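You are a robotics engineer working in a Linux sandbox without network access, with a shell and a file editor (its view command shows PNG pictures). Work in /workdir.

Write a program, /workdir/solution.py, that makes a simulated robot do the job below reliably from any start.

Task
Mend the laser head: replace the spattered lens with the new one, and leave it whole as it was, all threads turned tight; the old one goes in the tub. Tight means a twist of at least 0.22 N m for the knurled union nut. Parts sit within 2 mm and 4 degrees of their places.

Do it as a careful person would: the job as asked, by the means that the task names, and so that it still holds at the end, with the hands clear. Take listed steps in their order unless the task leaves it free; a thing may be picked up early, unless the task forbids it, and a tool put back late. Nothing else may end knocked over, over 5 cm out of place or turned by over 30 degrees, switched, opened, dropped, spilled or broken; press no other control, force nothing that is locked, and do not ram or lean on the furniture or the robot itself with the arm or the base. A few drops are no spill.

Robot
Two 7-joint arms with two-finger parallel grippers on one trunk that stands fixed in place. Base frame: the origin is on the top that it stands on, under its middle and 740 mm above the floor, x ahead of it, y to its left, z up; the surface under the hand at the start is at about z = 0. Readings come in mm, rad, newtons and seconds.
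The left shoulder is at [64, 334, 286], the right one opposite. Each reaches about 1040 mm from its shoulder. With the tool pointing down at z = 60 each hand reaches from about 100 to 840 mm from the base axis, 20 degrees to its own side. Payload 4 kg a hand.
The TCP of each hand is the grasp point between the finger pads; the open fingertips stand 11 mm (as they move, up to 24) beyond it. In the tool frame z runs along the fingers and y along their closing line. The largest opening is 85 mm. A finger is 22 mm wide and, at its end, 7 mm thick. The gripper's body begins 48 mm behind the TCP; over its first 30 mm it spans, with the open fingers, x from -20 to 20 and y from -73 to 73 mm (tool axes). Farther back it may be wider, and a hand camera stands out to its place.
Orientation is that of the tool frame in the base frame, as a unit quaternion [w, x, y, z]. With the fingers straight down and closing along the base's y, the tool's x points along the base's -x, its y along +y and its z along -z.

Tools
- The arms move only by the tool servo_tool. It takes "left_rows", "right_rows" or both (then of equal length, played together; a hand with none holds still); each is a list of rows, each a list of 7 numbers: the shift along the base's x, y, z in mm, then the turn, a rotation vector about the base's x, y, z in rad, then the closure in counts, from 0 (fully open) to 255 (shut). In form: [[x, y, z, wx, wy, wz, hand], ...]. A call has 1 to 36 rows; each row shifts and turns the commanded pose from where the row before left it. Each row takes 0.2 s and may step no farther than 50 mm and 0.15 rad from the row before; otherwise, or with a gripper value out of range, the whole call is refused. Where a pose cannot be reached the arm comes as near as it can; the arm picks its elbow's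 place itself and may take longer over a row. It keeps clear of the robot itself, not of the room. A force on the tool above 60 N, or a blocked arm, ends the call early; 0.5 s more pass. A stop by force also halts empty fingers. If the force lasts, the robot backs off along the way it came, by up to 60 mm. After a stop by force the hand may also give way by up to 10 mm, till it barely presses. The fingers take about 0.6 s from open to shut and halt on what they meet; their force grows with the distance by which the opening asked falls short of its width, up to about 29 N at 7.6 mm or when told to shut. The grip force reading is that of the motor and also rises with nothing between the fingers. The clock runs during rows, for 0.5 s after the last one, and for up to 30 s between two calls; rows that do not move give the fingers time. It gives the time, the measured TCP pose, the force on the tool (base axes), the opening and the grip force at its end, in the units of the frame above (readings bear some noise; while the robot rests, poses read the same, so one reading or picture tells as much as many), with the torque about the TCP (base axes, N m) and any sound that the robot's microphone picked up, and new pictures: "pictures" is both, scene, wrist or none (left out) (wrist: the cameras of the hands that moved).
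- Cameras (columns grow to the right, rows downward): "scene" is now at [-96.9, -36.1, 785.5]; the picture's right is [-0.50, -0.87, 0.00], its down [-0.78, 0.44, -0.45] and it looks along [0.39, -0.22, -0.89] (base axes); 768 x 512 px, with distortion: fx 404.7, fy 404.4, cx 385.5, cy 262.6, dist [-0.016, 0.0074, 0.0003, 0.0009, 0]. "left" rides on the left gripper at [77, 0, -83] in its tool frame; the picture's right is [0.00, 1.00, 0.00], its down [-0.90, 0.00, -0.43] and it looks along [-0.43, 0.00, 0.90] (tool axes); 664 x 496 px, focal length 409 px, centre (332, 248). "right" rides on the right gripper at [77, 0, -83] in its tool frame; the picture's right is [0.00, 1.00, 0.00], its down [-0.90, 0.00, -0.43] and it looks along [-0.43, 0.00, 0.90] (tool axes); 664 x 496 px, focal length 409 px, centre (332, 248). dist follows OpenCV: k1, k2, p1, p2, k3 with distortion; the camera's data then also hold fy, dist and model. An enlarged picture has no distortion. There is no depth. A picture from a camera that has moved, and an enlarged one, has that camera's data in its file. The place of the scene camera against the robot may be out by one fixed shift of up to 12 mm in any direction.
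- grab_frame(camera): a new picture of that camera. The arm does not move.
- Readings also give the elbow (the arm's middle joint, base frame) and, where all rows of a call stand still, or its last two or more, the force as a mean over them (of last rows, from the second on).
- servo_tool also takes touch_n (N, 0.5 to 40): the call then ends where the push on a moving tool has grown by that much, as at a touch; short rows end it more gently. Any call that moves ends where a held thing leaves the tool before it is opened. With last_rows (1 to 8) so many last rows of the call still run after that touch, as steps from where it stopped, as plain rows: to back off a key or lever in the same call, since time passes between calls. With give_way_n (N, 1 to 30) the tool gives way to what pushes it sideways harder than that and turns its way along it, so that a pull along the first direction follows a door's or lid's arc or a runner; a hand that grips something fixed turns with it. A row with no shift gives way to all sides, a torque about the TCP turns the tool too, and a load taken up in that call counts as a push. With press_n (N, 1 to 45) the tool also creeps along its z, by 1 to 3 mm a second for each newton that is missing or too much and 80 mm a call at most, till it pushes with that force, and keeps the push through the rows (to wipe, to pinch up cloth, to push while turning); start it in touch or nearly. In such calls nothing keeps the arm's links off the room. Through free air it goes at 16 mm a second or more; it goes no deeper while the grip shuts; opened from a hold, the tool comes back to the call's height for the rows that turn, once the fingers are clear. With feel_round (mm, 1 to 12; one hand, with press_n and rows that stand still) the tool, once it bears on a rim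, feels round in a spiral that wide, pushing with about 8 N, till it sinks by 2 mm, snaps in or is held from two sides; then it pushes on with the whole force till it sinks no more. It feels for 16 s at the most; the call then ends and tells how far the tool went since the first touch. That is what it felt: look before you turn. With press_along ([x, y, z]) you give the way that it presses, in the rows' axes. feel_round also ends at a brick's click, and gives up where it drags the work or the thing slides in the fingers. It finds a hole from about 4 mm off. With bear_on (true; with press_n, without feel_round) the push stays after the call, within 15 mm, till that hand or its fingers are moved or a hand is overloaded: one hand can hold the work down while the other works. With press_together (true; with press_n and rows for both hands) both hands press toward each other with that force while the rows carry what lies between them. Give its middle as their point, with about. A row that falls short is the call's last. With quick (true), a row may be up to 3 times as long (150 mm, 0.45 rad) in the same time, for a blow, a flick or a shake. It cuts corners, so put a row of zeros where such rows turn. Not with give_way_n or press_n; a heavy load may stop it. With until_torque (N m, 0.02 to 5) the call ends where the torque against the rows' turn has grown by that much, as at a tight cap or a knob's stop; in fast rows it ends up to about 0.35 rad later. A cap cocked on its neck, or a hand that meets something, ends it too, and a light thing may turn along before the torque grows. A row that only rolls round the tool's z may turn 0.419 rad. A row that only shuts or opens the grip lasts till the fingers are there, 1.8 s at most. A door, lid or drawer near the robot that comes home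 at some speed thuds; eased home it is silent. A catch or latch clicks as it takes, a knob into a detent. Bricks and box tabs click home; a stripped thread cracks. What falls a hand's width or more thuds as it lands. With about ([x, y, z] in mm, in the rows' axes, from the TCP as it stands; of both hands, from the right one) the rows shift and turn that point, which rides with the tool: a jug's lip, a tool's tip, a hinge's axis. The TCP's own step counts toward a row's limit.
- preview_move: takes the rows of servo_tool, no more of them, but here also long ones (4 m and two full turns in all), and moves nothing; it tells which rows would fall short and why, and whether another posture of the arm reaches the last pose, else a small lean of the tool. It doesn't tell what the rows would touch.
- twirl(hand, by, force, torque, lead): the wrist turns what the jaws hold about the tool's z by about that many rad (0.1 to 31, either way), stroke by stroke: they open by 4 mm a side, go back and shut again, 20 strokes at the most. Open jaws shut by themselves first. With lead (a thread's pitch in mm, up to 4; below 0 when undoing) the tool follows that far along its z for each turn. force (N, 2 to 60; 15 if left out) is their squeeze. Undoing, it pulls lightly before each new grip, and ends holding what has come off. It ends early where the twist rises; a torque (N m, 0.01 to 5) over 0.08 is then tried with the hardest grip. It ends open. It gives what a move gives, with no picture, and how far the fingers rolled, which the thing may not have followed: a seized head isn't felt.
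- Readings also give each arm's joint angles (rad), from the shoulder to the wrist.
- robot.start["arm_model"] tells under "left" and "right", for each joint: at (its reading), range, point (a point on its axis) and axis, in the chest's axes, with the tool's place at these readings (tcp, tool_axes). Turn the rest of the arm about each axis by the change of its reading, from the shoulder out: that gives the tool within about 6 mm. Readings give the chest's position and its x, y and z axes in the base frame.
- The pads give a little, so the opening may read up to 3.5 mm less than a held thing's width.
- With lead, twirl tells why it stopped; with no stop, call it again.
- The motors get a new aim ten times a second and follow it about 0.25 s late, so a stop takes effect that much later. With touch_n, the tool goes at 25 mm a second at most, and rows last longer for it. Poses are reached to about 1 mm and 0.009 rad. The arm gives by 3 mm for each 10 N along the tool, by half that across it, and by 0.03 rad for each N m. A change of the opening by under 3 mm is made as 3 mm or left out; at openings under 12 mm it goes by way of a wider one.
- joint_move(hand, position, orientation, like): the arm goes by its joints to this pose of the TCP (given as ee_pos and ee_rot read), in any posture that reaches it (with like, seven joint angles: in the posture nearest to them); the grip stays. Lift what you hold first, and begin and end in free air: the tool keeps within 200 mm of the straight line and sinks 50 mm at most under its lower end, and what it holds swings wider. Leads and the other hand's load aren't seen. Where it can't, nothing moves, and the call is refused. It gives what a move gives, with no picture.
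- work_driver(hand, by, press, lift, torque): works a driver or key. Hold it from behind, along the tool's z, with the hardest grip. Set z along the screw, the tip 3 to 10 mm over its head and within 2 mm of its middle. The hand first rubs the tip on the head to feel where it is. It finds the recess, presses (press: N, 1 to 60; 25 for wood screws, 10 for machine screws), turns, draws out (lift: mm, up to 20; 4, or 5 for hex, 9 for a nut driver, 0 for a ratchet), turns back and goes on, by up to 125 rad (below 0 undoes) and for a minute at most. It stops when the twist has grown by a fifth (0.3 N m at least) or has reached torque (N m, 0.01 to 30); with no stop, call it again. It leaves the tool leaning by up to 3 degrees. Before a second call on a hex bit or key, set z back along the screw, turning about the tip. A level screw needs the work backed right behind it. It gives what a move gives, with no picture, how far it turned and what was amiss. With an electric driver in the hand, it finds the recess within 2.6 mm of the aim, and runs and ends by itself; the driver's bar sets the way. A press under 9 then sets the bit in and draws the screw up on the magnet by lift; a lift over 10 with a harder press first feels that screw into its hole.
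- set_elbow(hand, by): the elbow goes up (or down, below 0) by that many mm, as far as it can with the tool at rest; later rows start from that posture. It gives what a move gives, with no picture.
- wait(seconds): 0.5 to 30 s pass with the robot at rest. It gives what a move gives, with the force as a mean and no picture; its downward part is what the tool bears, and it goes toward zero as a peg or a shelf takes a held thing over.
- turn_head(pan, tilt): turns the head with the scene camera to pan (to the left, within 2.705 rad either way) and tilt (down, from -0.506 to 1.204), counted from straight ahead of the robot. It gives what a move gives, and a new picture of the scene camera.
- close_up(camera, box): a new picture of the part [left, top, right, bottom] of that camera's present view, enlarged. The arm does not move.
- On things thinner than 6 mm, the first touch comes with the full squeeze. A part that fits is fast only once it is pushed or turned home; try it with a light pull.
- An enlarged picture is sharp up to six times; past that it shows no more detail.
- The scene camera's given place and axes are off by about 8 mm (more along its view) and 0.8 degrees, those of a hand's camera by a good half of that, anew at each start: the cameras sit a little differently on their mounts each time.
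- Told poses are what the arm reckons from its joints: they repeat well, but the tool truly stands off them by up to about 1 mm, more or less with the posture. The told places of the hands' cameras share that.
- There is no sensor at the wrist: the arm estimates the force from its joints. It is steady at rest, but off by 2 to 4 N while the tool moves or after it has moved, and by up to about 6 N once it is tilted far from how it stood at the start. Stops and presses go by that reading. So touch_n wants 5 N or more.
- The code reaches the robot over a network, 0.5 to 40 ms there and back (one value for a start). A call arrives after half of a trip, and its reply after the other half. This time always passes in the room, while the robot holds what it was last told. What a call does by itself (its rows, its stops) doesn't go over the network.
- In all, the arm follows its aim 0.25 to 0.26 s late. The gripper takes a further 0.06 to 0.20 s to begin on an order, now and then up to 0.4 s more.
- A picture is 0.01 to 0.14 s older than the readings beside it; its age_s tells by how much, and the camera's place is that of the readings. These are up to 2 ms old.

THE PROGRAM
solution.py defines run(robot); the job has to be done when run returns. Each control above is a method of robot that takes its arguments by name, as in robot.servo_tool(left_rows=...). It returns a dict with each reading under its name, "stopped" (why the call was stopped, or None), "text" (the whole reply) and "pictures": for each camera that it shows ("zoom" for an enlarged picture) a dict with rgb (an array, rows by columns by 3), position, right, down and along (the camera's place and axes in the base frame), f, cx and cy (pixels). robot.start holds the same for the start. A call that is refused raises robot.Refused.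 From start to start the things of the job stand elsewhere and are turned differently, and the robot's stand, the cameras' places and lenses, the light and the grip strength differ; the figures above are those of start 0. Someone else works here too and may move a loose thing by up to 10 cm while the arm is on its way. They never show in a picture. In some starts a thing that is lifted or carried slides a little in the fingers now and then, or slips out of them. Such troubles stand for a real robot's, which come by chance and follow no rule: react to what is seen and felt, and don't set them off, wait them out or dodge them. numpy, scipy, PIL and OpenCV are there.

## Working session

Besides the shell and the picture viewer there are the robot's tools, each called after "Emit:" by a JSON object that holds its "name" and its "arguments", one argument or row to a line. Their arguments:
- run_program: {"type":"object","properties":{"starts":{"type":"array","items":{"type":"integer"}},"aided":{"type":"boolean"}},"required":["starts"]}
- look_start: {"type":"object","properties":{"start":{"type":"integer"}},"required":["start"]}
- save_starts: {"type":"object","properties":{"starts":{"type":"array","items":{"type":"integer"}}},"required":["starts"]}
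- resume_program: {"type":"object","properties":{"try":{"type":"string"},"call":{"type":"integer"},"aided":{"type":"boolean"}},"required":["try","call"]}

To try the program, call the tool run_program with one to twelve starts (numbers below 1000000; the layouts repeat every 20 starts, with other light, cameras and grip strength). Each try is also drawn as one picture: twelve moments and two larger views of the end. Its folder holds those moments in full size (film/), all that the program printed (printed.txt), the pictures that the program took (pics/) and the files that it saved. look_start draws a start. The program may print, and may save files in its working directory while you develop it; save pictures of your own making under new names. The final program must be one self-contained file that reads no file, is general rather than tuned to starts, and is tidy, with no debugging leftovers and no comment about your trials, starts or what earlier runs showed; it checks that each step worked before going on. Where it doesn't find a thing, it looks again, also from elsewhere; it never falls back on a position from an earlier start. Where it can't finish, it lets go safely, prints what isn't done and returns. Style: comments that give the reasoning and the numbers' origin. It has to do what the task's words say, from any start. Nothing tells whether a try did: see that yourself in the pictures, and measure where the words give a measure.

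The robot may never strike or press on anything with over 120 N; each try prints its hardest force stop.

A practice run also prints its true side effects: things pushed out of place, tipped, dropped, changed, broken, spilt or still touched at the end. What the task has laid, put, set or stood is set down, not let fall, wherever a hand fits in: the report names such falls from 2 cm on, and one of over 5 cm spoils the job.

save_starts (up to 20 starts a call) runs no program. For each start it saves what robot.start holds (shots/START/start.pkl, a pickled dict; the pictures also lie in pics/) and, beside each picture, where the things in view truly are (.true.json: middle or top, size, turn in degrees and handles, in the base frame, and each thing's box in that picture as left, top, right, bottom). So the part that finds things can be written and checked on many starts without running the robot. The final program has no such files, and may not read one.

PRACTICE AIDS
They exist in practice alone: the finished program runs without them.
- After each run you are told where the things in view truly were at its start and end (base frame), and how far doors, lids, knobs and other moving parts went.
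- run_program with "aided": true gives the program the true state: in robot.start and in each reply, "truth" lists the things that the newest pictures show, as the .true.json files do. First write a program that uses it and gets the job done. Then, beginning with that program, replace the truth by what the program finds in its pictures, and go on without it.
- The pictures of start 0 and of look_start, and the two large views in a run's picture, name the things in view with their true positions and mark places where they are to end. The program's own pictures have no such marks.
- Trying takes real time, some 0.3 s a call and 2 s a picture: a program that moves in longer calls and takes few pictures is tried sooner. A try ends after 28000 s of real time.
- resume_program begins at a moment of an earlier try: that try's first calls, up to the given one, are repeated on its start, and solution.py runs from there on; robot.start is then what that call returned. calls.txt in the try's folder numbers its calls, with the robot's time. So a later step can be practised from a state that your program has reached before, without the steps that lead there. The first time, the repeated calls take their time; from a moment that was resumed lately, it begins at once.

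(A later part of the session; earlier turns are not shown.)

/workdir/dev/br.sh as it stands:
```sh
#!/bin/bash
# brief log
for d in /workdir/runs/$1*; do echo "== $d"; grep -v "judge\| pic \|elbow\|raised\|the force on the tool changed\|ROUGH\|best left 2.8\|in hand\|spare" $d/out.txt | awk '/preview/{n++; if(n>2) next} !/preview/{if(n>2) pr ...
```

Emit:
{"name": "run_program", "arguments": {
  "starts": [0,1,2,3,4,5,6,7,8,9,10,11],
  "aided": true
}}

```text
start 0: the program ran to its end; ended at 755 s after 424 calls; force stops 0; side effects: none; picture: runs/045_start0/film.png
truly, at the start (base frame, mm): new lens middle [458.0, -84.0, 8.0], turned 133.0 degrees; welding nozzle middle [275.0, -100.0, 150.0], turned -90.0 degrees; knurled union nut middle [275.0, -100.0, 114.0], turned -90.0 degrees; used tub top [275.0, -285.0, 4.0], turned -90.0 degrees; tub middle [275.0, -285.0, 16.0], turned -90.0 degrees; laser head leaflet middle [618.0, -176.0, 133.0], turned -92.0 degrees
truly, at the end (base frame, mm): new lens middle [458.0, -84.0, 8.0], turned 133.0 degrees; welding nozzle middle [275.0, -100.0, 150.0], turned -90.0 degrees; knurled union nut middle [275.0, -100.0, 120.0], turned 172.0 degrees; used tub top [275.0, -285.0, 4.0], turned -90.0 degrees
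Looking for it, as the union nut slipped out of the fingers.
Looking for it, as the union nut slipped out of the fingers.
Stopping, as the nozzle was not found.
Not done: the new lens is not in its place on the head; the union nut is not in its place on the head; the union nut is not tight; the spattered lens is not set down in the tub.

start 1: the program ran to its end; ended at 849 s after 521 calls; force stops 0; side effects: none; picture: runs/045_start1/film.png
truly, at the start (base frame, mm): new lens middle [216.0, 90.0, 13.0], turned -174.0 degrees; welding nozzle middle [275.0, 50.0, 150.0], turned -90.0 degrees; knurled union nut middle [275.0, 50.0, 114.0], turned -90.0 degrees; used tub top [275.0, -135.0, 4.0], turned -90.0 degrees; laser head leaflet middle [574.0, 91.0, 133.0], turned -76.0 degrees; tub middle [275.0, -135.0, 16.0], turned -90.0 degrees
truly, at the end (base frame, mm): welding nozzle middle [275.0, 50.0, 150.0], turned -139.0 degrees; knurled union nut middle [275.0, 50.0, 114.0], turned 47.0 degrees; spattered lens middle [276.0, -135.0, 12.0], turned -60.0 degrees; used tub top [275.0, -135.0, 4.0], turned -90.0 degrees
Once more, as the new lens lies otherwise than it seemed.
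Once more, as the new lens seemed to have been moved.
Looking for it, as the new lens slipped out of the fingers.
Looking for it, as the nozzle slipped out of the fingers.
Looking for it, as the nozzle slipped out of the fingers.
Looking for it, as the union nut slipped out of the fingers.
The laser head is mended.

start 2: the program ran to its end; ended at 706 s after 427 calls; force stops 0; side effects: none; picture: runs/045_start2/film.png
truly, at the start (base frame, mm): new lens middle [196.0, 92.0, 8.0], turned 169.0 degrees; welding nozzle middle [275.0, 50.0, 150.0], turned -90.0 degrees; knurled union nut middle [275.0, 50.0, 114.0], turned -90.0 degrees; used tub top [275.0, -135.0, 4.0], turned -90.0 degrees; tub middle [275.0, -135.0, 16.0], turned -90.0 degrees; laser head leaflet middle [608.0, 76.0, 133.0], turned -109.0 degrees
truly, at the end (base frame, mm): welding nozzle middle [275.0, 50.0, 150.0], turned 10.0 degrees; knurled union nut middle [275.0, 50.0, 114.0], turned 42.0 degrees; spattered lens middle [276.0, -135.0, 12.0], turned -68.0 degrees; used tub top [275.0, -135.0, 4.0], turned -90.0 degrees
Looking for it, as the union nut slipped out of the fingers.
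Looking for it, as the nozzle slipped out of the fingers.
Looking for it, as the spattered lens slipped out of the fingers.
Looking for it, as the nozzle slipped out of the fingers.
The laser head is mended.

start 3: the program ran to its end; ended at 1676 s after 907 calls; force stops 0; side effects: none; picture: runs/045_start3/film.png
truly, at the start (base frame, mm): new lens middle [198.0, 261.0, 14.0], turned -21.0 degrees; welding nozzle middle [275.0, 100.0, 150.0], turned -90.0 degrees; knurled union nut middle [275.0, 100.0, 114.0], turned -90.0 degrees; used tub top [275.0, -85.0, 4.0], turned -90.0 degrees; laser head leaflet middle [486.0, 160.0, 133.0], turned -86.0 degrees; optics pad middle [232.0, 258.0, 3.0], turned -55.0 degrees; tub middle [275.0, -85.0, 16.0], turned -90.0 degrees
truly, at the end (base frame, mm): new lens middle [275.0, 100.0, 107.0], turned -26.0 degrees; welding nozzle middle [275.0, 99.0, 150.0], turned 26.0 degrees; knurled union nut middle [476.0, -85.0, 18.0], turned -137.0 degrees; spattered lens middle [277.0, -86.0, 12.0], turned -75.0 degrees; used tub top [275.0, -85.0, 4.0], turned -90.0 degrees
Looking for it, as the nozzle slipped out of the fingers.
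Once more, as no grip had room at the nozzle.
Looking for it, as the nozzle slipped out of the fingers.
Looking for it, as the union nut slipped out of the fingers.
Once more, as no grip had room at the union nut.
Once more, as no grip had room at the union nut.
Once more, as no grip had room at the union nut.
Once more, as no grip had room at the union nut.
Once more, as no grip had room at the union nut.
Once more, as no grip had room at the union nut.
Once more, as no grip had room at the union nut.
Once more, as no grip had room at the union nut.
Once more, as no grip had room at the union nut.
Once more, as no grip had room at the union nut.
Once more, as no grip had room at the union nut.
Once more, as no grip had room at the union nut.
Once more, as no grip had room at the union nut.
Once more, as no grip had room at the union nut.
Once more, as no grip had room at the union nut.
Once more, as no grip had room at the union nut.
Once more, as no grip had room at the union nut.
Once more, as no grip had room at the union nut.
Once more, as no grip had room at the union nut.
Once more, as no grip had room at the union nut.
Once more, as no grip had room at the union nut.
Once more, as no grip had room at the union nut.
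Once more, as no grip had room at the union nut.
Once more, as no grip had room at the union nut.
Once more, as no grip had room at the union nut.
Once more, as no grip had room at the union nut.
Once more, as no grip had room at the union nut.
Stopping, as too much went wrong.
Not done: the union nut is not in its place on the head; the union nut is not tight.

start 4: the program ran to its end; ended at 723 s after 455 calls; force stops 0; side effects: none; picture: runs/045_start4/film.png
truly, at the start (base frame, mm): new lens middle [157.0, 242.0, 11.0], turned -123.0 degrees; welding nozzle middle [275.0, 50.0, 150.0], turned -90.0 degrees; knurled union nut middle [275.0, 50.0, 114.0], turned -90.0 degrees; used tub top [275.0, -135.0, 4.0], turned -90.0 degrees; tub middle [275.0, -135.0, 16.0], turned -90.0 degrees; laser head leaflet middle [557.0, 70.0, 133.0], turned -106.0 degrees; optics pad middle [202.0, 202.0, 3.0], turned -68.0 degrees
truly, at the end (base frame, mm): welding nozzle middle [275.0, 50.0, 150.0], turned -85.0 degrees; knurled union nut middle [275.0, 50.0, 114.0], turned 63.0 degrees; spattered lens middle [277.0, -134.0, 12.0], turned -60.0 degrees; used tub top [275.0, -135.0, 4.0], turned -90.0 degrees
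Looking for it, as the new lens slipped out of the fingers.
Looking for it, as the new lens slipped out of the fingers.
Looking for it, as the new lens slipped out of the fingers.
Looking for it, as the new lens slipped out of the fingers.
The laser head is mended.

start 5: the program ran to its end; ended at 591 s after 345 calls; force stops 0; side effects: none; picture: runs/045_start5/film.png
truly, at the start (base frame, mm): new lens middle [373.0, 184.0, 8.0], turned 127.0 degrees; welding nozzle middle [275.0, 50.0, 150.0], turned -90.0 degrees; knurled union nut middle [275.0, 50.0, 114.0], turned -90.0 degrees; used tub top [275.0, -135.0, 4.0], turned -90.0 degrees; tub middle [275.0, -135.0, 16.0], turned -90.0 degrees; laser head leaflet middle [619.0, 43.0, 133.0], turned -79.0 degrees; optics pad middle [270.0, 220.0, 3.0], turned -90.0 degrees
truly, at the end (base frame, mm): new lens middle [373.0, 184.0, 8.0], turned 127.0 degrees; welding nozzle middle [275.0, 50.0, 150.0], turned -90.0 degrees; knurled union nut middle [275.0, 50.0, 120.0], turned 167.0 degrees; used tub top [275.0, -135.0, 4.0], turned -90.0 degrees
Looking for it, as the union nut slipped out of the fingers.
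Looking for it, as the union nut slipped out of the fingers.
Stopping, as the nozzle was not found.
Not done: the new lens is not in its place on the head; the union nut is not in its place on the head; the union nut is not tight; the spattered lens is not set down in the tub.

start 6: the program ran to its end; ended at 1040 s after 616 calls; force stops 0; side effects: none; picture: runs/045_start6/film.png
truly, at the start (base frame, mm): new lens middle [132.0, 145.0, 8.0], turned -140.0 degrees; welding nozzle middle [225.0, 50.0, 150.0], turned -90.0 degrees; knurled union nut middle [225.0, 50.0, 114.0], turned -90.0 degrees; used tub top [225.0, -135.0, 4.0], turned -90.0 degrees; laser head leaflet middle [442.0, 131.0, 133.0], turned -105.0 degrees; optics pad middle [220.0, 220.0, 3.0], turned -90.0 degrees
truly, at the end (base frame, mm): welding nozzle middle [225.0, 49.0, 150.0], turned 166.0 degrees; knurled union nut middle [225.0, 50.0, 114.0], turned -54.0 degrees; spattered lens middle [226.0, -135.0, 12.0], turned -60.0 degrees; used tub top [225.0, -135.0, 4.0], turned -90.0 degrees
Looking for it, as the union nut slipped out of the fingers.
Looking for it, as the nozzle slipped out of the fingers.
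Looking for it, as the new lens slipped out of the fingers.
Once more, as the new lens is not where it should be.
Once more, as no grip had room at the nozzle.
Once more, as no grip had room at the nozzle.
Once more, as no grip had room at the nozzle.
Once more, as no grip had room at the nozzle.
Looking for it, as the nozzle slipped out of the fingers.
Once more, as no grip had room at the nozzle.
Once more, as the union nut seemed to have been moved.
The laser head is mended.

start 7: the program ran to its end; ended at 1690 s after 1084 calls; force stops 0; side effects: cover glass old was dropped, not set down; picture: runs/045_start7/film.png
truly, at the start (base frame, mm): new lens middle [88.0, 59.0, 8.0], turned 79.0 degrees; welding nozzle middle [225.0, 100.0, 150.0], turned -90.0 degrees; knurled union nut middle [225.0, 100.0, 114.0], turned -90.0 degrees; used tub top [225.0, -85.0, 4.0], turned -90.0 degrees; laser head leaflet middle [428.0, 220.0, 133.0], turned -95.0 degrees; tub middle [225.0, -85.0, 16.0], turned -90.0 degrees
truly, at the end (base frame, mm): welding nozzle middle [226.0, 100.0, 150.0], turned 33.0 degrees; knurled union nut middle [225.0, 100.0, 114.0], turned -167.0 degrees; spattered lens middle [229.0, -88.0, 12.0], turned 60.0 degrees; used tub top [227.0, -85.0, 4.0], turned -90.0 degrees
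Looking for it, as the union nut slipped out of the fingers.
Looking for it, as the nozzle slipped out of the fingers.
Once more, as there is no way to set the spattered lens down.
Once more, as there is no way to set the spattered lens down.
Looking for it, as the spattered lens slipped out of the fingers.
Looking for it, as the new lens slipped out of the fingers.
Once more, as the nozzle is not where it should be.
Once more, as the fingers met something on their way to the union nut.
Once more, as no grip had room at the union nut.
Once more, as no grip had room at the union nut.
Once more, as no grip had room at the union nut.
Once more, as no grip had room at the union nut.
Once more, as no grip had room at the union nut.
Looking for it, as the union nut slipped out of the fingers.
Once more, as the left arm did not get where it should.
Once more, as the left arm finds no way there.
Once more, as the left arm finds no way there.
Once more, as the left arm finds no way there.
Once more, as no grip had room at the spattered lens.
Stopping, as the spattered lens was not found.
Not done: the spattered lens is not set down in the tub.

start 8: the program ran to its end; ended at 610 s after 364 calls; force stops 0; side effects: cover glass on the floor; picture: runs/045_start8/film.png
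truly, at the start (base frame, mm): new lens middle [84.0, 176.0, 8.0], turned 100.0 degrees; welding nozzle middle [175.0, 0.0, 150.0], turned -90.0 degrees; knurled union nut middle [175.0, 0.0, 114.0], turned -90.0 degrees; used tub top [175.0, -185.0, 4.0], turned -90.0 degrees; laser head leaflet middle [421.0, 114.0, 133.0], turned -79.0 degrees
truly, at the end (base frame, mm): new lens middle [-1182.0, 219.0, -722.0], turned 13.0 degrees; welding nozzle middle [288.0, -23.0, 42.0], turned -75.0 degrees; knurled union nut middle [259.0, -109.0, 18.0], turned -111.0 degrees; spattered lens middle [177.0, -185.0, 12.0], turned -45.0 degrees; used tub top [175.0, -185.0, 4.0], turned -90.0 degrees
Looking for it, as the union nut slipped out of the fingers.
Looking for it, as the new lens slipped out of the fingers.
Looking for it, as the new lens slipped out of the fingers.
Stopping, as the new lens was not found.
Not done: the new lens is not in its place on the head; the nozzle is not in its place on the head; the union nut is not in its place on the head; the union nut is not tight.

start 9: the program ran to its end; ended at 664 s after 460 calls; force stops 0; side effects: none; picture: runs/045_start9/film.png
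truly, at the start (base frame, mm): new lens middle [285.0, -34.0, 8.0], turned 55.0 degrees; welding nozzle middle [275.0, 50.0, 150.0], turned -90.0 degrees; knurled union nut middle [275.0, 50.0, 114.0], turned -90.0 degrees; used tub top [275.0, -135.0, 4.0], turned -90.0 degrees; laser head leaflet middle [478.0, 21.0, 133.0], turned -92.0 degrees; tub middle [275.0, -135.0, 16.0], turned -90.0 degrees; optics pad middle [270.0, 220.0, 3.0], turned -90.0 degrees
truly, at the end (base frame, mm): new lens middle [285.0, -34.0, 8.0], turned 55.0 degrees; welding nozzle middle [300.0, -155.0, 46.0], turned -120.0 degrees; knurled union nut middle [340.0, 310.0, 18.0], turned -6.0 degrees; spattered lens middle [307.0, -276.0, 8.0], turned -44.0 degrees; used tub top [275.0, -135.0, 4.0], turned -90.0 degrees
Looking for it, as the nozzle slipped out of the fingers.
Looking for it, as the nozzle slipped out of the fingers.
Looking for it, as the spattered lens slipped out of the fingers.
Once more, as there is no way to set the spattered lens down.
Once more, as there is no way to set the spattered lens down.
Once more, as there is no way to set the spattered lens down.
Once more, as there is no way to set the spattered lens down.
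Once more, as there is no way to set the spattered lens down.
Once more, as there is no way to set the spattered lens down.
Once more, as there is no way to set the spattered lens down.
Once more, as there is no way to set the spattered lens down.
Once more, as there is no way to set the spattered lens down.
Once more, as there is no way to set the spattered lens down.
Once more, as there is no way to set the spattered lens down.
Once more, as there is no way to set the spattered lens down.
Once more, as the spattered lens met something on its way down.
Once more, as the spattered lens met something on its way down.
Once more, as the spattered lens met something on its way down.
Once more, as the spattered lens met something on its way down.
Once more, as there is no way to set the spattered lens down.
Once more, as there is no way to set the spattered lens down.
Once more, as there is no way to set the spattered lens down.
Once more, as there is no way to set the spattered lens down.
Once more, as the spattered lens met something on its way down.
Once more, as there is no way to set the spattered lens down.
Once more, as there is no way to set the spattered lens down.
Once more, as there is no way to set the spattered lens down.
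Once more, as the spattered lens met something on its way down.
Once more, as there is no way to set the spattered lens down.
Once more, as there is no way to set the spattered lens down.
Once more, as the spattered lens met something on its way down.
Stopping, as too much went wrong.
Not done: the new lens is not in its place on the head; the nozzle is not in its place on the head; the union nut is not in its place on the head; the union nut is not tight; the spattered lens is not set down in the tub.

start 10: the program ran to its end; ended at 779 s after 485 calls; force stops 0; side effects: none; picture: runs/045_start10/film.png
truly, at the start (base frame, mm): new lens middle [136.0, 88.0, 8.0], turned -116.0 degrees; welding nozzle middle [275.0, 50.0, 150.0], turned -90.0 degrees; knurled union nut middle [275.0, 50.0, 114.0], turned -90.0 degrees; used tub top [275.0, -135.0, 4.0], turned -90.0 degrees; laser head leaflet middle [498.0, -56.0, 133.0], turned -77.0 degrees
truly, at the end (base frame, mm): welding nozzle middle [275.0, 50.0, 150.0], turned -88.0 degrees; knurled union nut middle [275.0, 50.0, 114.0], turned 20.0 degrees; spattered lens middle [275.0, -135.0, 12.0], turned -41.0 degrees; used tub top [275.0, -135.0, 4.0], turned -90.0 degrees
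Looking for it, as the union nut slipped out of the fingers.
Looking for it, as the nozzle slipped out of the fingers.
Looking for it, as the spattered lens slipped out of the fingers.
Looking for it, as the spattered lens slipped out of the fingers.
Once more, as there is no way to set the spattered lens down.
Once more, as there is no way to set the spattered lens down.
Once more, as there is no way to set the spattered lens down.
Once more, as there is no way to set the spattered lens down.
Once more, as there is no way to set the spattered lens down.
Once more, as there is no way to set the spattered lens down.
Once more, as there is no way to set the spattered lens down.
Once more, as there is no way to set the spattered lens down.
Once more, as no grip had room at the spattered lens.
The laser head is mended.

start 11: the program ran to its end; ended at 766 s after 456 calls; force stops 0; side effects: none; picture: runs/045_start11/film.png
truly, at the start (base frame, mm): new lens middle [160.0, -103.0, 8.0], turned -92.0 degrees; welding nozzle middle [275.0, 0.0, 150.0], turned -90.0 degrees; knurled union nut middle [275.0, 0.0, 114.0], turned -90.0 degrees; used tub top [275.0, -185.0, 4.0], turned -90.0 degrees; laser head leaflet middle [579.0, 47.0, 133.0], turned -79.0 degrees; optics pad middle [270.0, 170.0, 3.0], turned -90.0 degrees; tub middle [275.0, -185.0, 16.0], turned -90.0 degrees
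truly, at the end (base frame, mm): welding nozzle middle [275.0, 0.0, 150.0], turned 177.0 degrees; knurled union nut middle [275.0, 0.0, 114.0], turned 47.0 degrees; spattered lens middle [277.0, -185.0, 12.0], turned -59.0 degrees; used tub top [275.0, -186.0, 4.0], turned -90.0 degrees
Looking for it, as the union nut slipped out of the fingers.
Looking for it, as the nozzle slipped out of the fingers.
Looking for it, as the new lens slipped out of the fingers.
Looking for it, as the new lens slipped out of the fingers.
Once more, as no grip had room at the nozzle.
The laser head is mended.
```

```bash
cd /workdir; F='close \[|preview|stroke|best |GRIP|   q '; dev/br.sh 045_start0 150 | grep -Ev "$F" | sed -n '7,32p'; dev/br.sh 045_start3 170 | grep -Ev "$F" | grep -A22 "dropped union"; dev/br.sh 045_start10 200 | grep -Ev 'close \[|stroke' | grep -A200 "dropped spattered" | sed -n '8,60p'
```

```text
 131.9 #74 tip [ 275.5 -100.6  143.8] [-0.6  0.9  6.7]
 249.1 #116 pull 3.9 [ 1.1 -0.3  0.4] 54.1
 256.4 #123 ROUND dropped union nut at [ 275.22 -100.47  155.98] -> [ 275. -100.  120.] 0
 256.4 #123 SLIP the union nut slipped out of the fingers [ 275.22 -100.47  155.98]
 259.6 #125 STEP load None ['spattered lens', 'nozzle'] ['union nut', 'nozzle']
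 276.0 #137 INSPECT union nut c [275.22 -99.89 119.52] tilt 1.23 sure 0.87 ERR [ 0.2  0.1 -0.5] true tilt 0
 276.0 #137 STEP load None ['spattered lens', 'nozzle', 'union nut'] []
 313.6 #152 tip [ 275.4 -100.6  143.9] [-1.   0.1  2.3]
 318.3 #158 pull 4.0 [ 0.2 -1.   0. ] 53.6
 324.2 #163 STEP load union nut ['spattered lens', 'nozzle'] ['nozzle']
 326.2 #166     heard: thud
 328.7 #168 ROUND dropped union nut at [289.61 -80.25 220.82] -> [ 275. -100.  120.] 0
 328.7 #168 SLIP the union nut slipped out of the fingers [289.61 -80.25 220.82]
 328.7 #168 STEP load None ['spattered lens', 'nozzle'] ['nozzle', 'union nut', 'nozzle']
 366.7 #190 INSPECT nozzle none
 396.8 #208 INSPECT nozzle none
 435.9 #229 INSPECT nozzle none
 481.9 #252 INSPECT nozzle c [ 275.4  -100.04  148.85] tilt 1.75 sure 0.39 ERR [ 0.4 -0.  -1.2] true tilt 0
 536.6 #281 INSPECT nozzle none
 580.3 #304 INSPECT nozzle c [ 278.29 -101.62  145.91] tilt 5.58 sure 0.27 ERR [ 3.3 -1.6 -4.1] true tilt 0
 750.1 #422 TROUBLE the nozzle was not found Traceback (most recent call last):
  File "solution.py", line 1772, in run
    job.work()
    ~~~~~~~~^^
  File "solution.py", line 1717, in work
    if self.step():
 603.8 #381 ROUND dropped union nut at [319.24 -32.28 220.91] -> [476. -85.  18.] 180
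 603.8 #381 SLIP the union nut slipped out of the fingers [319.24 -32.28 220.91]
 603.8 #381 STEP load None ['new lens', 'nozzle'] ['union nut']
 632.3 #399 INSPECT union nut c [475.82 -84.68  17.39] tilt 179.44 sure 0.75 ERR [-0.2  0.3 -0.6] true tilt 180
 632.3 #399 STEP load None ['new lens', 'nozzle'] []
 632.3 #399 SETBACK no grip had room at the union nut
 639.3 #401 STEP load None ['new lens', 'nozzle'] ['union nut']
 674.0 #419 INSPECT union nut c [475.76 -84.89  17.73] tilt 179.48 sure 0.74 ERR [-0.2  0.1 -0.3] true tilt 180
 674.0 #419 STEP load None ['new lens', 'nozzle'] []
 674.0 #419 SETBACK no grip had room at the union nut
 681.6 #421 STEP load None ['new lens', 'nozzle'] ['union nut']
 713.2 #439 INSPECT union nut c [475.82 -84.86  17.66] tilt 179.35 sure 0.73 ERR [-0.2  0.1 -0.3] true tilt 180
 713.2 #439 STEP load None ['new lens', 'nozzle'] []
 713.2 #439 SETBACK no grip had room at the union nut
 720.8 #441 STEP load None ['new lens', 'nozzle'] ['union nut']
 750.4 #458 INSPECT union nut c [475.63 -84.88  17.53] tilt 179.66 sure 0.74 ERR [-0.4  0.1 -0.5] true tilt 180
 750.4 #458 STEP load None ['new lens', 'nozzle'] []
 750.4 #458 SETBACK no grip had room at the union nut
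 758.5 #460 STEP load None ['new lens', 'nozzle'] ['union nut']
 786.5 #476 INSPECT union nut c [475.62 -84.71  17.68] tilt 179.49 sure 0.72 ERR [-0.4  0.3 -0.3] true tilt 180
 786.5 #476 STEP load None ['new lens', 'nozzle'] []
 786.5 #476 SETBACK no grip had room at the union nut
 793.7 #478 STEP load None ['new lens', 'nozzle'] ['union nut']
 372.2 #203 STEP load spattered lens [] []
 376.5 #207 ROUND dropped spattered lens at [278.76 -33.45 163.03] -> [275.  55. 117.] 90
 376.5 #207 SLIP the spattered lens slipped out of the fingers [278.76 -33.45 163.03]
 379.8 #209 STEP load None [] ['spattered lens']
 393.9 #221 INSPECT spattered lens c [275.    54.72 117.59] tilt 90.34 sure 0.9 ERR [ 0.  -0.3  0.6] true tilt 90
 393.9 #221 STEP load None ['spattered lens?'] []
 398.2 #223 best left 19.15 [279.67  38.46 132.68] -0.24 [-0.15  0.54 -0.83] 11
 400.9 #225 SEE spattered lens c [274.67  55.25 116.97] tilt 91.02 sure 0.88 ERR [-0.3  0.3 -0. ] true tilt 90
 407.0 #229 STEP load spattered lens [] []
 410.3 #232 tub (array([ 276., -135.]), np.float64(1.5707963267948966))
 410.3 #233 GRIP spattered lens c [ 270.04 -129.47  148.29] tilt 123.92 sure 0.88 ERR [ 0.  -0.5  0.3] true tilt 124
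 410.3 #233 SETBACK there is no way to set the spattered lens down
 412.0 #234 STEP load spattered lens [] []
 413.3 #237 tub (array([ 275., -135.]), np.float64(1.5707963267948966))
 413.3 #238 GRIP spattered lens c [ 270.6  -133.17  147.69] tilt 123.83 sure 0.88 ERR [-0.4 -0.2 -0.3] true tilt 124
 413.3 #238 SETBACK there is no way to set the spattered lens down
 415.1 #239 STEP load spattered lens [] []
 416.4 #242 tub (array([ 276., -135.]), np.float64(1.5707963267948966))
 416.4 #243 GRIP spattered lens c [ 269.85 -132.98  147.79] tilt 123.95 sure 0.88 ERR [-0.2  0.  -0.2] true tilt 124
 416.4 #243 SETBACK there is no way to set the spattered lens down
 418.1 #244 STEP load spattered lens [] []
 419.4 #247 tub (array([ 275., -135.]), np.float64(1.5707963267948966))
 419.4 #248 GRIP spattered lens c [ 270.59 -133.07  147.08] tilt 123.85 sure 0.89 ERR [-0.4 -0.1  0.1] true tilt 124
 419.4 #248 SETBACK there is no way to set the spattered lens down
 426.8 #251 STEP load spattered lens [] []
 436.8 #255 tub (array([ 277., -135.]), np.float64(1.5707963267948966))
 436.8 #256 GRIP spattered lens c [ 271.36 -133.51  145.56] tilt 127.48 sure 0.87 ERR [ 0.4 -0.5 -1.4] true tilt 127
 436.8 #256 SETBACK there is no way to set the spattered lens down
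 441.1 #258 STEP load spattered lens [] []
 442.4 #261 tub (array([ 276., -135.]), np.float64(1.5707963267948966))
 442.4 #262 GRIP spattered lens c [ 272.95 -133.22  144.98] tilt 127.44 sure 0.88 ERR [-0.  -0.2 -0. ] true tilt 127
 442.4 #262 SETBACK there is no way to set the spattered lens down
 444.3 #263 STEP load spattered lens [] []
 445.6 #266 tub (array([ 275., -135.]), np.float64(1.5707963267948966))
 445.6 #267 GRIP spattered lens c [ 271.16 -132.82  145.48] tilt 127.45 sure 0.87 ERR [-0.8  0.2 -0.5] true tilt 127
 445.6 #267 SETBACK there is no way to set the spattered lens down
 447.5 #268 STEP load spattered lens [] []
 448.9 #271 tub (array([ 275., -135.]), np.float64(1.5707963267948966))
 448.9 #272 GRIP spattered lens c [ 270.33 -132.91  145.65] tilt 127.45 sure 0.88 ERR [-0.7  0.1 -0.3] true tilt 127
 448.9 #272 SETBACK there is no way to set the spattered lens down
 452.7 #275    stopped: stopped in row 7 (left hand): the held thing left the tool; the commanded pose is now the measured one
 452.7 #275 STEP load None [] ['spattered lens']
 454.1 #276     heard: thud
 463.3 #285 best left 20.8 [378.09  37.4  130.  ] 0.8 [ 0.  0. -1.] 1
 469.9 #289 best left 7.47 [378.09  37.4  130.  ] -0.8 [ 0.  0. -1.] 1
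 473.7 #291 INSPECT spattered lens c [377.51  37.19  18.96] tilt 58.54 sure 0.98 ERR [ 0.5 -0.8 -0. ] true tilt 59
 473.7 #291 STEP load None [] []
 478.9 #293 best left 14.99 [375.02  36.61  62.31] -2.12 [ 0.  0. -1.] 106
 487.7 #297 drag spattered lens False [-27.5  -47.63   0.  ] [375.6  36.4  59.7] [ 2.  -1.7  3.7] True
 491.1 #298 MOVED spattered lens [378.  38.  19.] [361.  15.  17.] 136 hand [375.6  36.4  59.7]
 491.1 #298 dragged [347.4 -10.7  55.5] [-1.  -0.5  0.3] 14.5
 492.5 #300 MOVED spattered lens [361.  14.  17.] [355.  12.   8.] 180 hand [347.7 -10.7  55.9]
 492.5 #300 SETBACK no grip had room at the spattered lens
```

```bash
cd /workdir; F='close \[|preview|stroke|best |GRIP|   q '; dev/br.sh 045_start7 170 | grep -Ev "$F" | grep -v "STEP" | sed -n '7,110p'
```

```text
 249.7 #116 pull 3.0 [ 0.5  0.5 -1. ] 54.0
 258.9 #124     heard: thud
 261.5 #125 MOVED knurled union nut [382. -66.  24.] [371. -63.  18.] 180 hand [314.6 -19.2 262.1]
 261.5 #126 ROUND dropped union nut at [314.91 -19.11 219.65] -> [371. -63.  18.] 180
 261.5 #126 SLIP the union nut slipped out of the fingers [314.91 -19.11 219.65]
 278.5 #138 INSPECT union nut c [371.14 -62.32  17.62] tilt 178.35 sure 0.7 ERR [ 0.1  0.7 -0.4] true tilt 180
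 285.4 #142 SEE nozzle c [224.32 101.19 148.81] tilt 0.32 sure 0.76 ERR [-0.7  1.2 -1.2] true tilt 0
 296.0 #149     heard: thud
 298.5 #151 ROUND dropped nozzle at [ 271.93 -153.89  145.25] -> [208. -79.  33.] 71
 298.5 #151 SLIP the nozzle slipped out of the fingers [ 271.93 -153.89  145.25]
 335.9 #174 INSPECT nozzle c [207.17 -78.95  32.88] tilt 72.07 sure 0.59 ERR [-0.8  0.1 -0.1] true tilt 71
 347.7 #178 SEE spattered lens c [224.41 100.71 106.66] tilt 0.28 sure 0.89 ERR [-0.6  0.7 -0.3] true tilt 0
 355.9 #185 tub (array([227., -85.]), np.float64(1.5707963267948966))
 355.9 #186 SETBACK there is no way to set the spattered lens down
 359.1 #190 tub (array([227., -85.]), np.float64(1.5707963267948966))
 359.1 #191 SETBACK there is no way to set the spattered lens down
 362.3 #194     heard: thud
 364.8 #196 ROUND dropped spattered lens at [227.02 -85.37 139.45] -> [ 243. -112.   22.] 90
 364.8 #196 SLIP the spattered lens slipped out of the fingers [227.02 -85.37 139.45]
 380.8 #210 INSPECT spattered lens c [ 242.54 -111.68   23.41] tilt 91.14 sure 0.93 ERR [-0.5  0.3  1.4] true tilt 90
 391.0 #216 SEE new lens c [87.21 59.28  8.21] tilt 0.06 sure 0.99 ERR [-0.8  0.3  0.2] true tilt 0
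 404.7 #226 ROUND dropped new lens at [101.08  55.29 182.96] -> [101.  55.   8.] 0
 404.7 #226 SLIP the new lens slipped out of the fingers [101.08  55.29 182.96]
 423.6 #240 INSPECT new lens c [100.95  55.54   8.12] tilt 0.12 sure 0.95 ERR [-0.1  0.5  0.1] true tilt 0
 447.5 #249 SEE new lens c [100.31  55.12   6.63] tilt 0.23 sure 0.95 ERR [-0.7  0.1 -1.4] true tilt 0
 469.3 #263 set down new lens [ 284. -214.    0.] [-0.  0.  1.] -0.24
 471.6 #266 SEE new lens c [ 283.58 -214.82    6.88] tilt 0.18 sure 0.96 ERR [-0.4  0.2 -1.1] true tilt 0
 476.3 #271 SEE new lens c [ 284.   -214.67    7.27] tilt 0.24 sure 0.98 ERR [-0.   0.3 -0.7] true tilt 0
 492.4 #284 on head new lens 0.49 [ 0.6  0.4 -0.2]
 494.6 #287 SEE new lens c [224.88 100.49 106.62] tilt 0.49 sure 0.92 ERR [-0.1  0.5 -0.4] true tilt 0
 494.6 #288 head [224.71 100.58  -0.  ] 0.84
 501.8 #294 SEE nozzle c [206.6  -76.28  35.25] tilt 69.33 sure 0.62 ERR [-1.4  0.7  2.2] true tilt 71
 525.5 #308 set down nozzle [ 308. -278.    0.] [0. 0. 1.] 13.1
 528.1 #311 SEE nozzle c [ 305.91 -274.04   39.16] tilt 1.5 sure 0.4 ERR [-0.1 -0.  -2.8] true tilt 0
 528.1 #311 SETBACK the nozzle is not where it should be
 586.0 #342 INSPECT nozzle c [ 305.33 -273.87   41.91] tilt 0.67 sure 0.66 ERR [-0.7  0.1 -0.1] true tilt 0
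 597.8 #348 SEE nozzle c [ 305.98 -272.96   40.78] tilt 0.61 sure 0.7 ERR [-0.   1.  -1.2] true tilt 0
 615.2 #361 on head nozzle 0.06 [-0.3 -0.8 -2.3]
 617.8 #364 SEE nozzle c [224.76 100.8  148.95] tilt 0.37 sure 0.72 ERR [-0.2  0.8 -1.1] true tilt 0
 617.8 #365 head [225.14 100.25  -0.  ] 0.84
 627.9 #371 SEE union nut c [370.9  -62.43  18.  ] tilt 178.32 sure 0.69 ERR [-0.1  0.6  0. ] true tilt 180
 631.8 #373 SETBACK the fingers met something on their way to the union nut
 648.7 #383 drag union nut False [55.  0.  0.] [371.  -62.8  29.6] [-0.1  1.  -0.4] True
 652.0 #384 MOVED knurled union nut [371. -63.  17.] [424. -63.  17.] 180 hand [371.  -62.8  29.6]
 652.0 #384 dragged [426.5 -63.4  29.5] [-0.3  0.6  4.8] 14.1
 653.5 #386 SETBACK no grip had room at the union nut
 675.0 #401 INSPECT union nut c [425.55 -61.79  17.87] tilt 179.65 sure 0.7
 691.1 #407 drag union nut False [-25.   0.   0.] [425.5 -62.   29.2] [-0.9  1.4 -0.4] True
 693.0 #408 MOVED knurled union nut [426. -62.  17.] [405. -63.  17.] 180 hand [425.5 -62.   29.2]
 693.0 #408 dragged [404.2 -63.1  29.5] [2.6 1.4 5.5] 14.5
 694.4 #410 SETBACK no grip had room at the union nut
 697.5 #412 MOVED knurled union nut [402. -63.  18.] [401. -62.  57.] 178 hand [400.8 -61.8  55. ]
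 698.9 #413 MOVED knurled union nut [401. -62.  57.] [ 429. -119.   27.] 90 hand [400.6 -61.8  94.6]
 701.8 #415 MOVED knurled union nut [ 426. -124.   27.] [ 418. -141.   27.] 90 hand [400.5 -61.6  94.8]
 716.8 #425 INSPECT union nut c [ 417.33 -140.11   28.47] tilt 89.86 sure 0.83 ERR [-0.7  0.9  1.5] true tilt 90
 743.9 #434 drag union nut False [47.63 27.5   0.  ] [ 433.5 -142.8   78.6] [0.5 1.  3. ] True
 747.2 #435 dragged [ 480.7 -115.9   66.2] [0.7 1.2 2.3] 13.7
 748.7 #437 SETBACK no grip had room at the union nut
 776.4 #453 INSPECT union nut c [ 417.32 -140.62   27.24] tilt 90.28 sure 0.76 ERR [0.3 0.4 0.2] true tilt 90
 795.4 #460 drag union nut False [47.63 27.5   0.  ] [ 420.7 -135.6   79.8] [ 2.6  0.7 -0.3] True
 798.8 #461 MOVED knurled union nut [ 417. -141.   27.] [ 430. -122.   27.] 90 hand [ 420.7 -135.6   79.8]
 798.8 #461 dragged [ 468.7 -106.9   68.2] [1.2 1.3 0.1] 14.1
 800.2 #463 SETBACK no grip had room at the union nut
 835.6 #488 INSPECT union nut c [ 430.49 -121.71   26.87] tilt 90.19 sure 0.79 ERR [ 0.5  0.3 -0.1] true tilt 90
 852.1 #494 drag union nut False [55.  0.  0.] [ 436.6 -123.3   78.2] [-0.4  1.7  0.4] True
 855.4 #495 MOVED knurled union nut [ 430. -122.   27.] [ 456. -118.   32.] 59 hand [ 436.6 -123.3   78.2]
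 855.4 #495 dragged [ 491.7 -123.    69.1] [1.  1.9 1.7] 13.7
 857.0 #497 MOVED knurled union nut [ 456. -118.   32.] [460. -96.  27.] 90 hand [ 491.2 -123.2   69.2]
 857.0 #497 SETBACK no grip had room at the union nut
 857.9 #498 MOVED knurled union nut [460. -96.  27.] [465. -91.  27.] 90 hand [ 491.1 -123.8   98.8]
 891.5 #515 INSPECT union nut c [465.82 -90.89  28.24] tilt 89.58 sure 0.82 ERR [0.8 0.1 1.2] true tilt 90
 909.1 #524 SEE union nut c [466.47 -91.22  27.35] tilt 91.42 sure 0.77 ERR [ 1.5 -0.2  0.3] true tilt 90
 930.5 #538 set down union nut [ 292.61 -229.23   26.7 ] [-0.49  0.87  0.  ] 0.38
 932.7 #541 SEE union nut c [ 284.32 -213.12   26.65] tilt 91.44 sure 0.75 ERR [ 1.3 -0.1 -0.3] true tilt 90
 946.6 #549 SEE union nut c [ 283.12 -212.73   27.13] tilt 90.38 sure 0.93 ERR [0.1 0.3 0.1] true tilt 90
 962.2 #560    stopped: stopped in row 6 (left hand): the held thing left the tool; the commanded pose is now the measured one
 962.2 #560 SLIP the union nut slipped out of the fingers [ 282.35 -176.38  146.56]
 983.8 #583 INSPECT union nut c [ 217.76 -241.58   27.38] tilt 90.72 sure 0.83 ERR [-0.2 -0.6  0.4] true tilt 90
 993.0 #590 SEE union nut c [ 217.25 -240.96   28.03] tilt 90.5 sure 0.91 ERR [-0.8  0.   1. ] true tilt 90
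1018.6 #605 set down union nut [ 323.09 -286.86   26.7 ] [-0.86  0.51 -0.  ] 0.38
1020.9 #608 SEE union nut c [ 307.41 -279.98   27.51] tilt 90.59 sure 0.92 ERR [-0.6  0.   0.5] true tilt 90
1024.3 #618 SEE union nut c [ 307.28 -280.01   27.75] tilt 90.51 sure 0.94 ERR [-0.7 -0.   0.8] true tilt 90
1045.7 #632 set down union nut [ 316.95 -293.04   26.7 ] [-0.51  0.86  0.  ] 0.77
1047.9 #635 SEE union nut c [ 303.79 -280.7    27.63] tilt 90.5 sure 0.92 ERR [-0.2  0.3  0.6] true tilt 90
1051.4 #641 SEE union nut c [ 303.55 -280.86   27.47] tilt 90.46 sure 0.92 ERR [-0.5  0.1  0.5] true tilt 90
1073.9 #655 set down union nut [359.5  -50.01  26.7 ] [-1.  0.  0.] 0.17
1076.2 #658 SEE union nut c [341.65 -45.51  27.31] tilt 90.37 sure 0.94 ERR [-0.4 -0.5  0.3] true tilt 90
1079.5 #668 SEE union nut c [341.65 -45.7   27.65] tilt 90.44 sure 0.94 ERR [-0.4 -0.7  0.6] true tilt 90
1099.3 #682 set down union nut [ 323.27 -286.56   26.7 ] [-0.87  0.49  0.  ] 0.67
1101.8 #685 SEE union nut c [ 307.92 -278.47   27.7 ] tilt 90.43 sure 0.92 ERR [-0.1  0.5  0.7] true tilt 90
1105.6 #699 SEE union nut c [ 307.86 -278.52   28.01] tilt 90.56 sure 0.92 ERR [-0.1  0.5  1. ] true tilt 90
1128.7 #717 set down union nut [110. -74.   0.] [ 0. -0.  1.] 0.39
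1131.2 #720 SEE union nut c [109.99 -74.2   17.99] tilt 0.63 sure 0.97 ERR [-0.  -1.2 -0. ] true tilt 0
1136.0 #726 SEE union nut c [109.65 -73.04  17.26] tilt 0.37 sure 0.85 ERR [-0.3 -0.  -0.7] true tilt 0
1163.6 #741 on head union nut 0.57 [ 1.  -0.1  0.1]
1165.8 #744 SEE union nut c [224.89  99.55 119.82] tilt 0.73 sure 0.94 ERR [-0.1 -0.5 -0.2] true tilt 0
1174.5 #749 tip [225.6 100.2 144. ] [0.1 1.4 0.4]
1185.7 #755 MOVED laser head leaflet [427. 223. 133.] [422. 210. 133.] 0 hand [225.2 100.2 146. ]
1185.7 #755    stopped: stopped in row 31 (left hand): the arm was blocked (upper arm on something outside); the commanded pose is now the measured one
1202.3 #761 MOVED laser head leaflet [426. 214. 133.] [422. 204. 133.] 0 hand [224.7 100.7 145.6]
1202.3 #761 SETBACK the left arm did not get where it should
1209.0 #770 SETBACK the left arm finds no way there
1214.0 #779 SETBACK the left arm finds no way there
1219.6 #788 SETBACK the left arm finds no way there
```

```bash
cd /workdir; cat dev/build.sh; dev/build.sh final; cmp solution.py /tmp/final_v7.py && echo same; wc -l src/*.py solution.py; ls dev
```

```text
#!/bin/bash
cd /workdir
if [ "$1" = final ]; then cat src/[a-z]_*.py | grep -v '#D$' > solution.py; else cat src/[a-z]_*.py dev/dbg.py > solution.py; fi
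python3 -c "import ast;ast.parse(open('/workdir/solution.py').read())"
same
   101 src/a_head.py
   261 src/b_vision.py
   172 src/c_find.py
   237 src/d_arm.py
   119 src/e_room.py
   886 src/f_job.py
  1742 solution.py
  3518 total
base.py
br.sh
build.sh
dbg.py
e1.py
e10.py
e11.py
e12.py
e13.py
e2.py
e3.py
e4.py
e5.py
e6.py
e7.py
e8.py
e9.py
ed.py
ev.py
ev2.py
hook.sh
lg.sh
m.py
pp.py
sh.py
show.py
vt.py
x1.py
x10.py
x11.py
x12.py
x13.py
x2.py
x3.py
x4.py
x5.py
x6.py
x7.py
x8.py
x9.py
```

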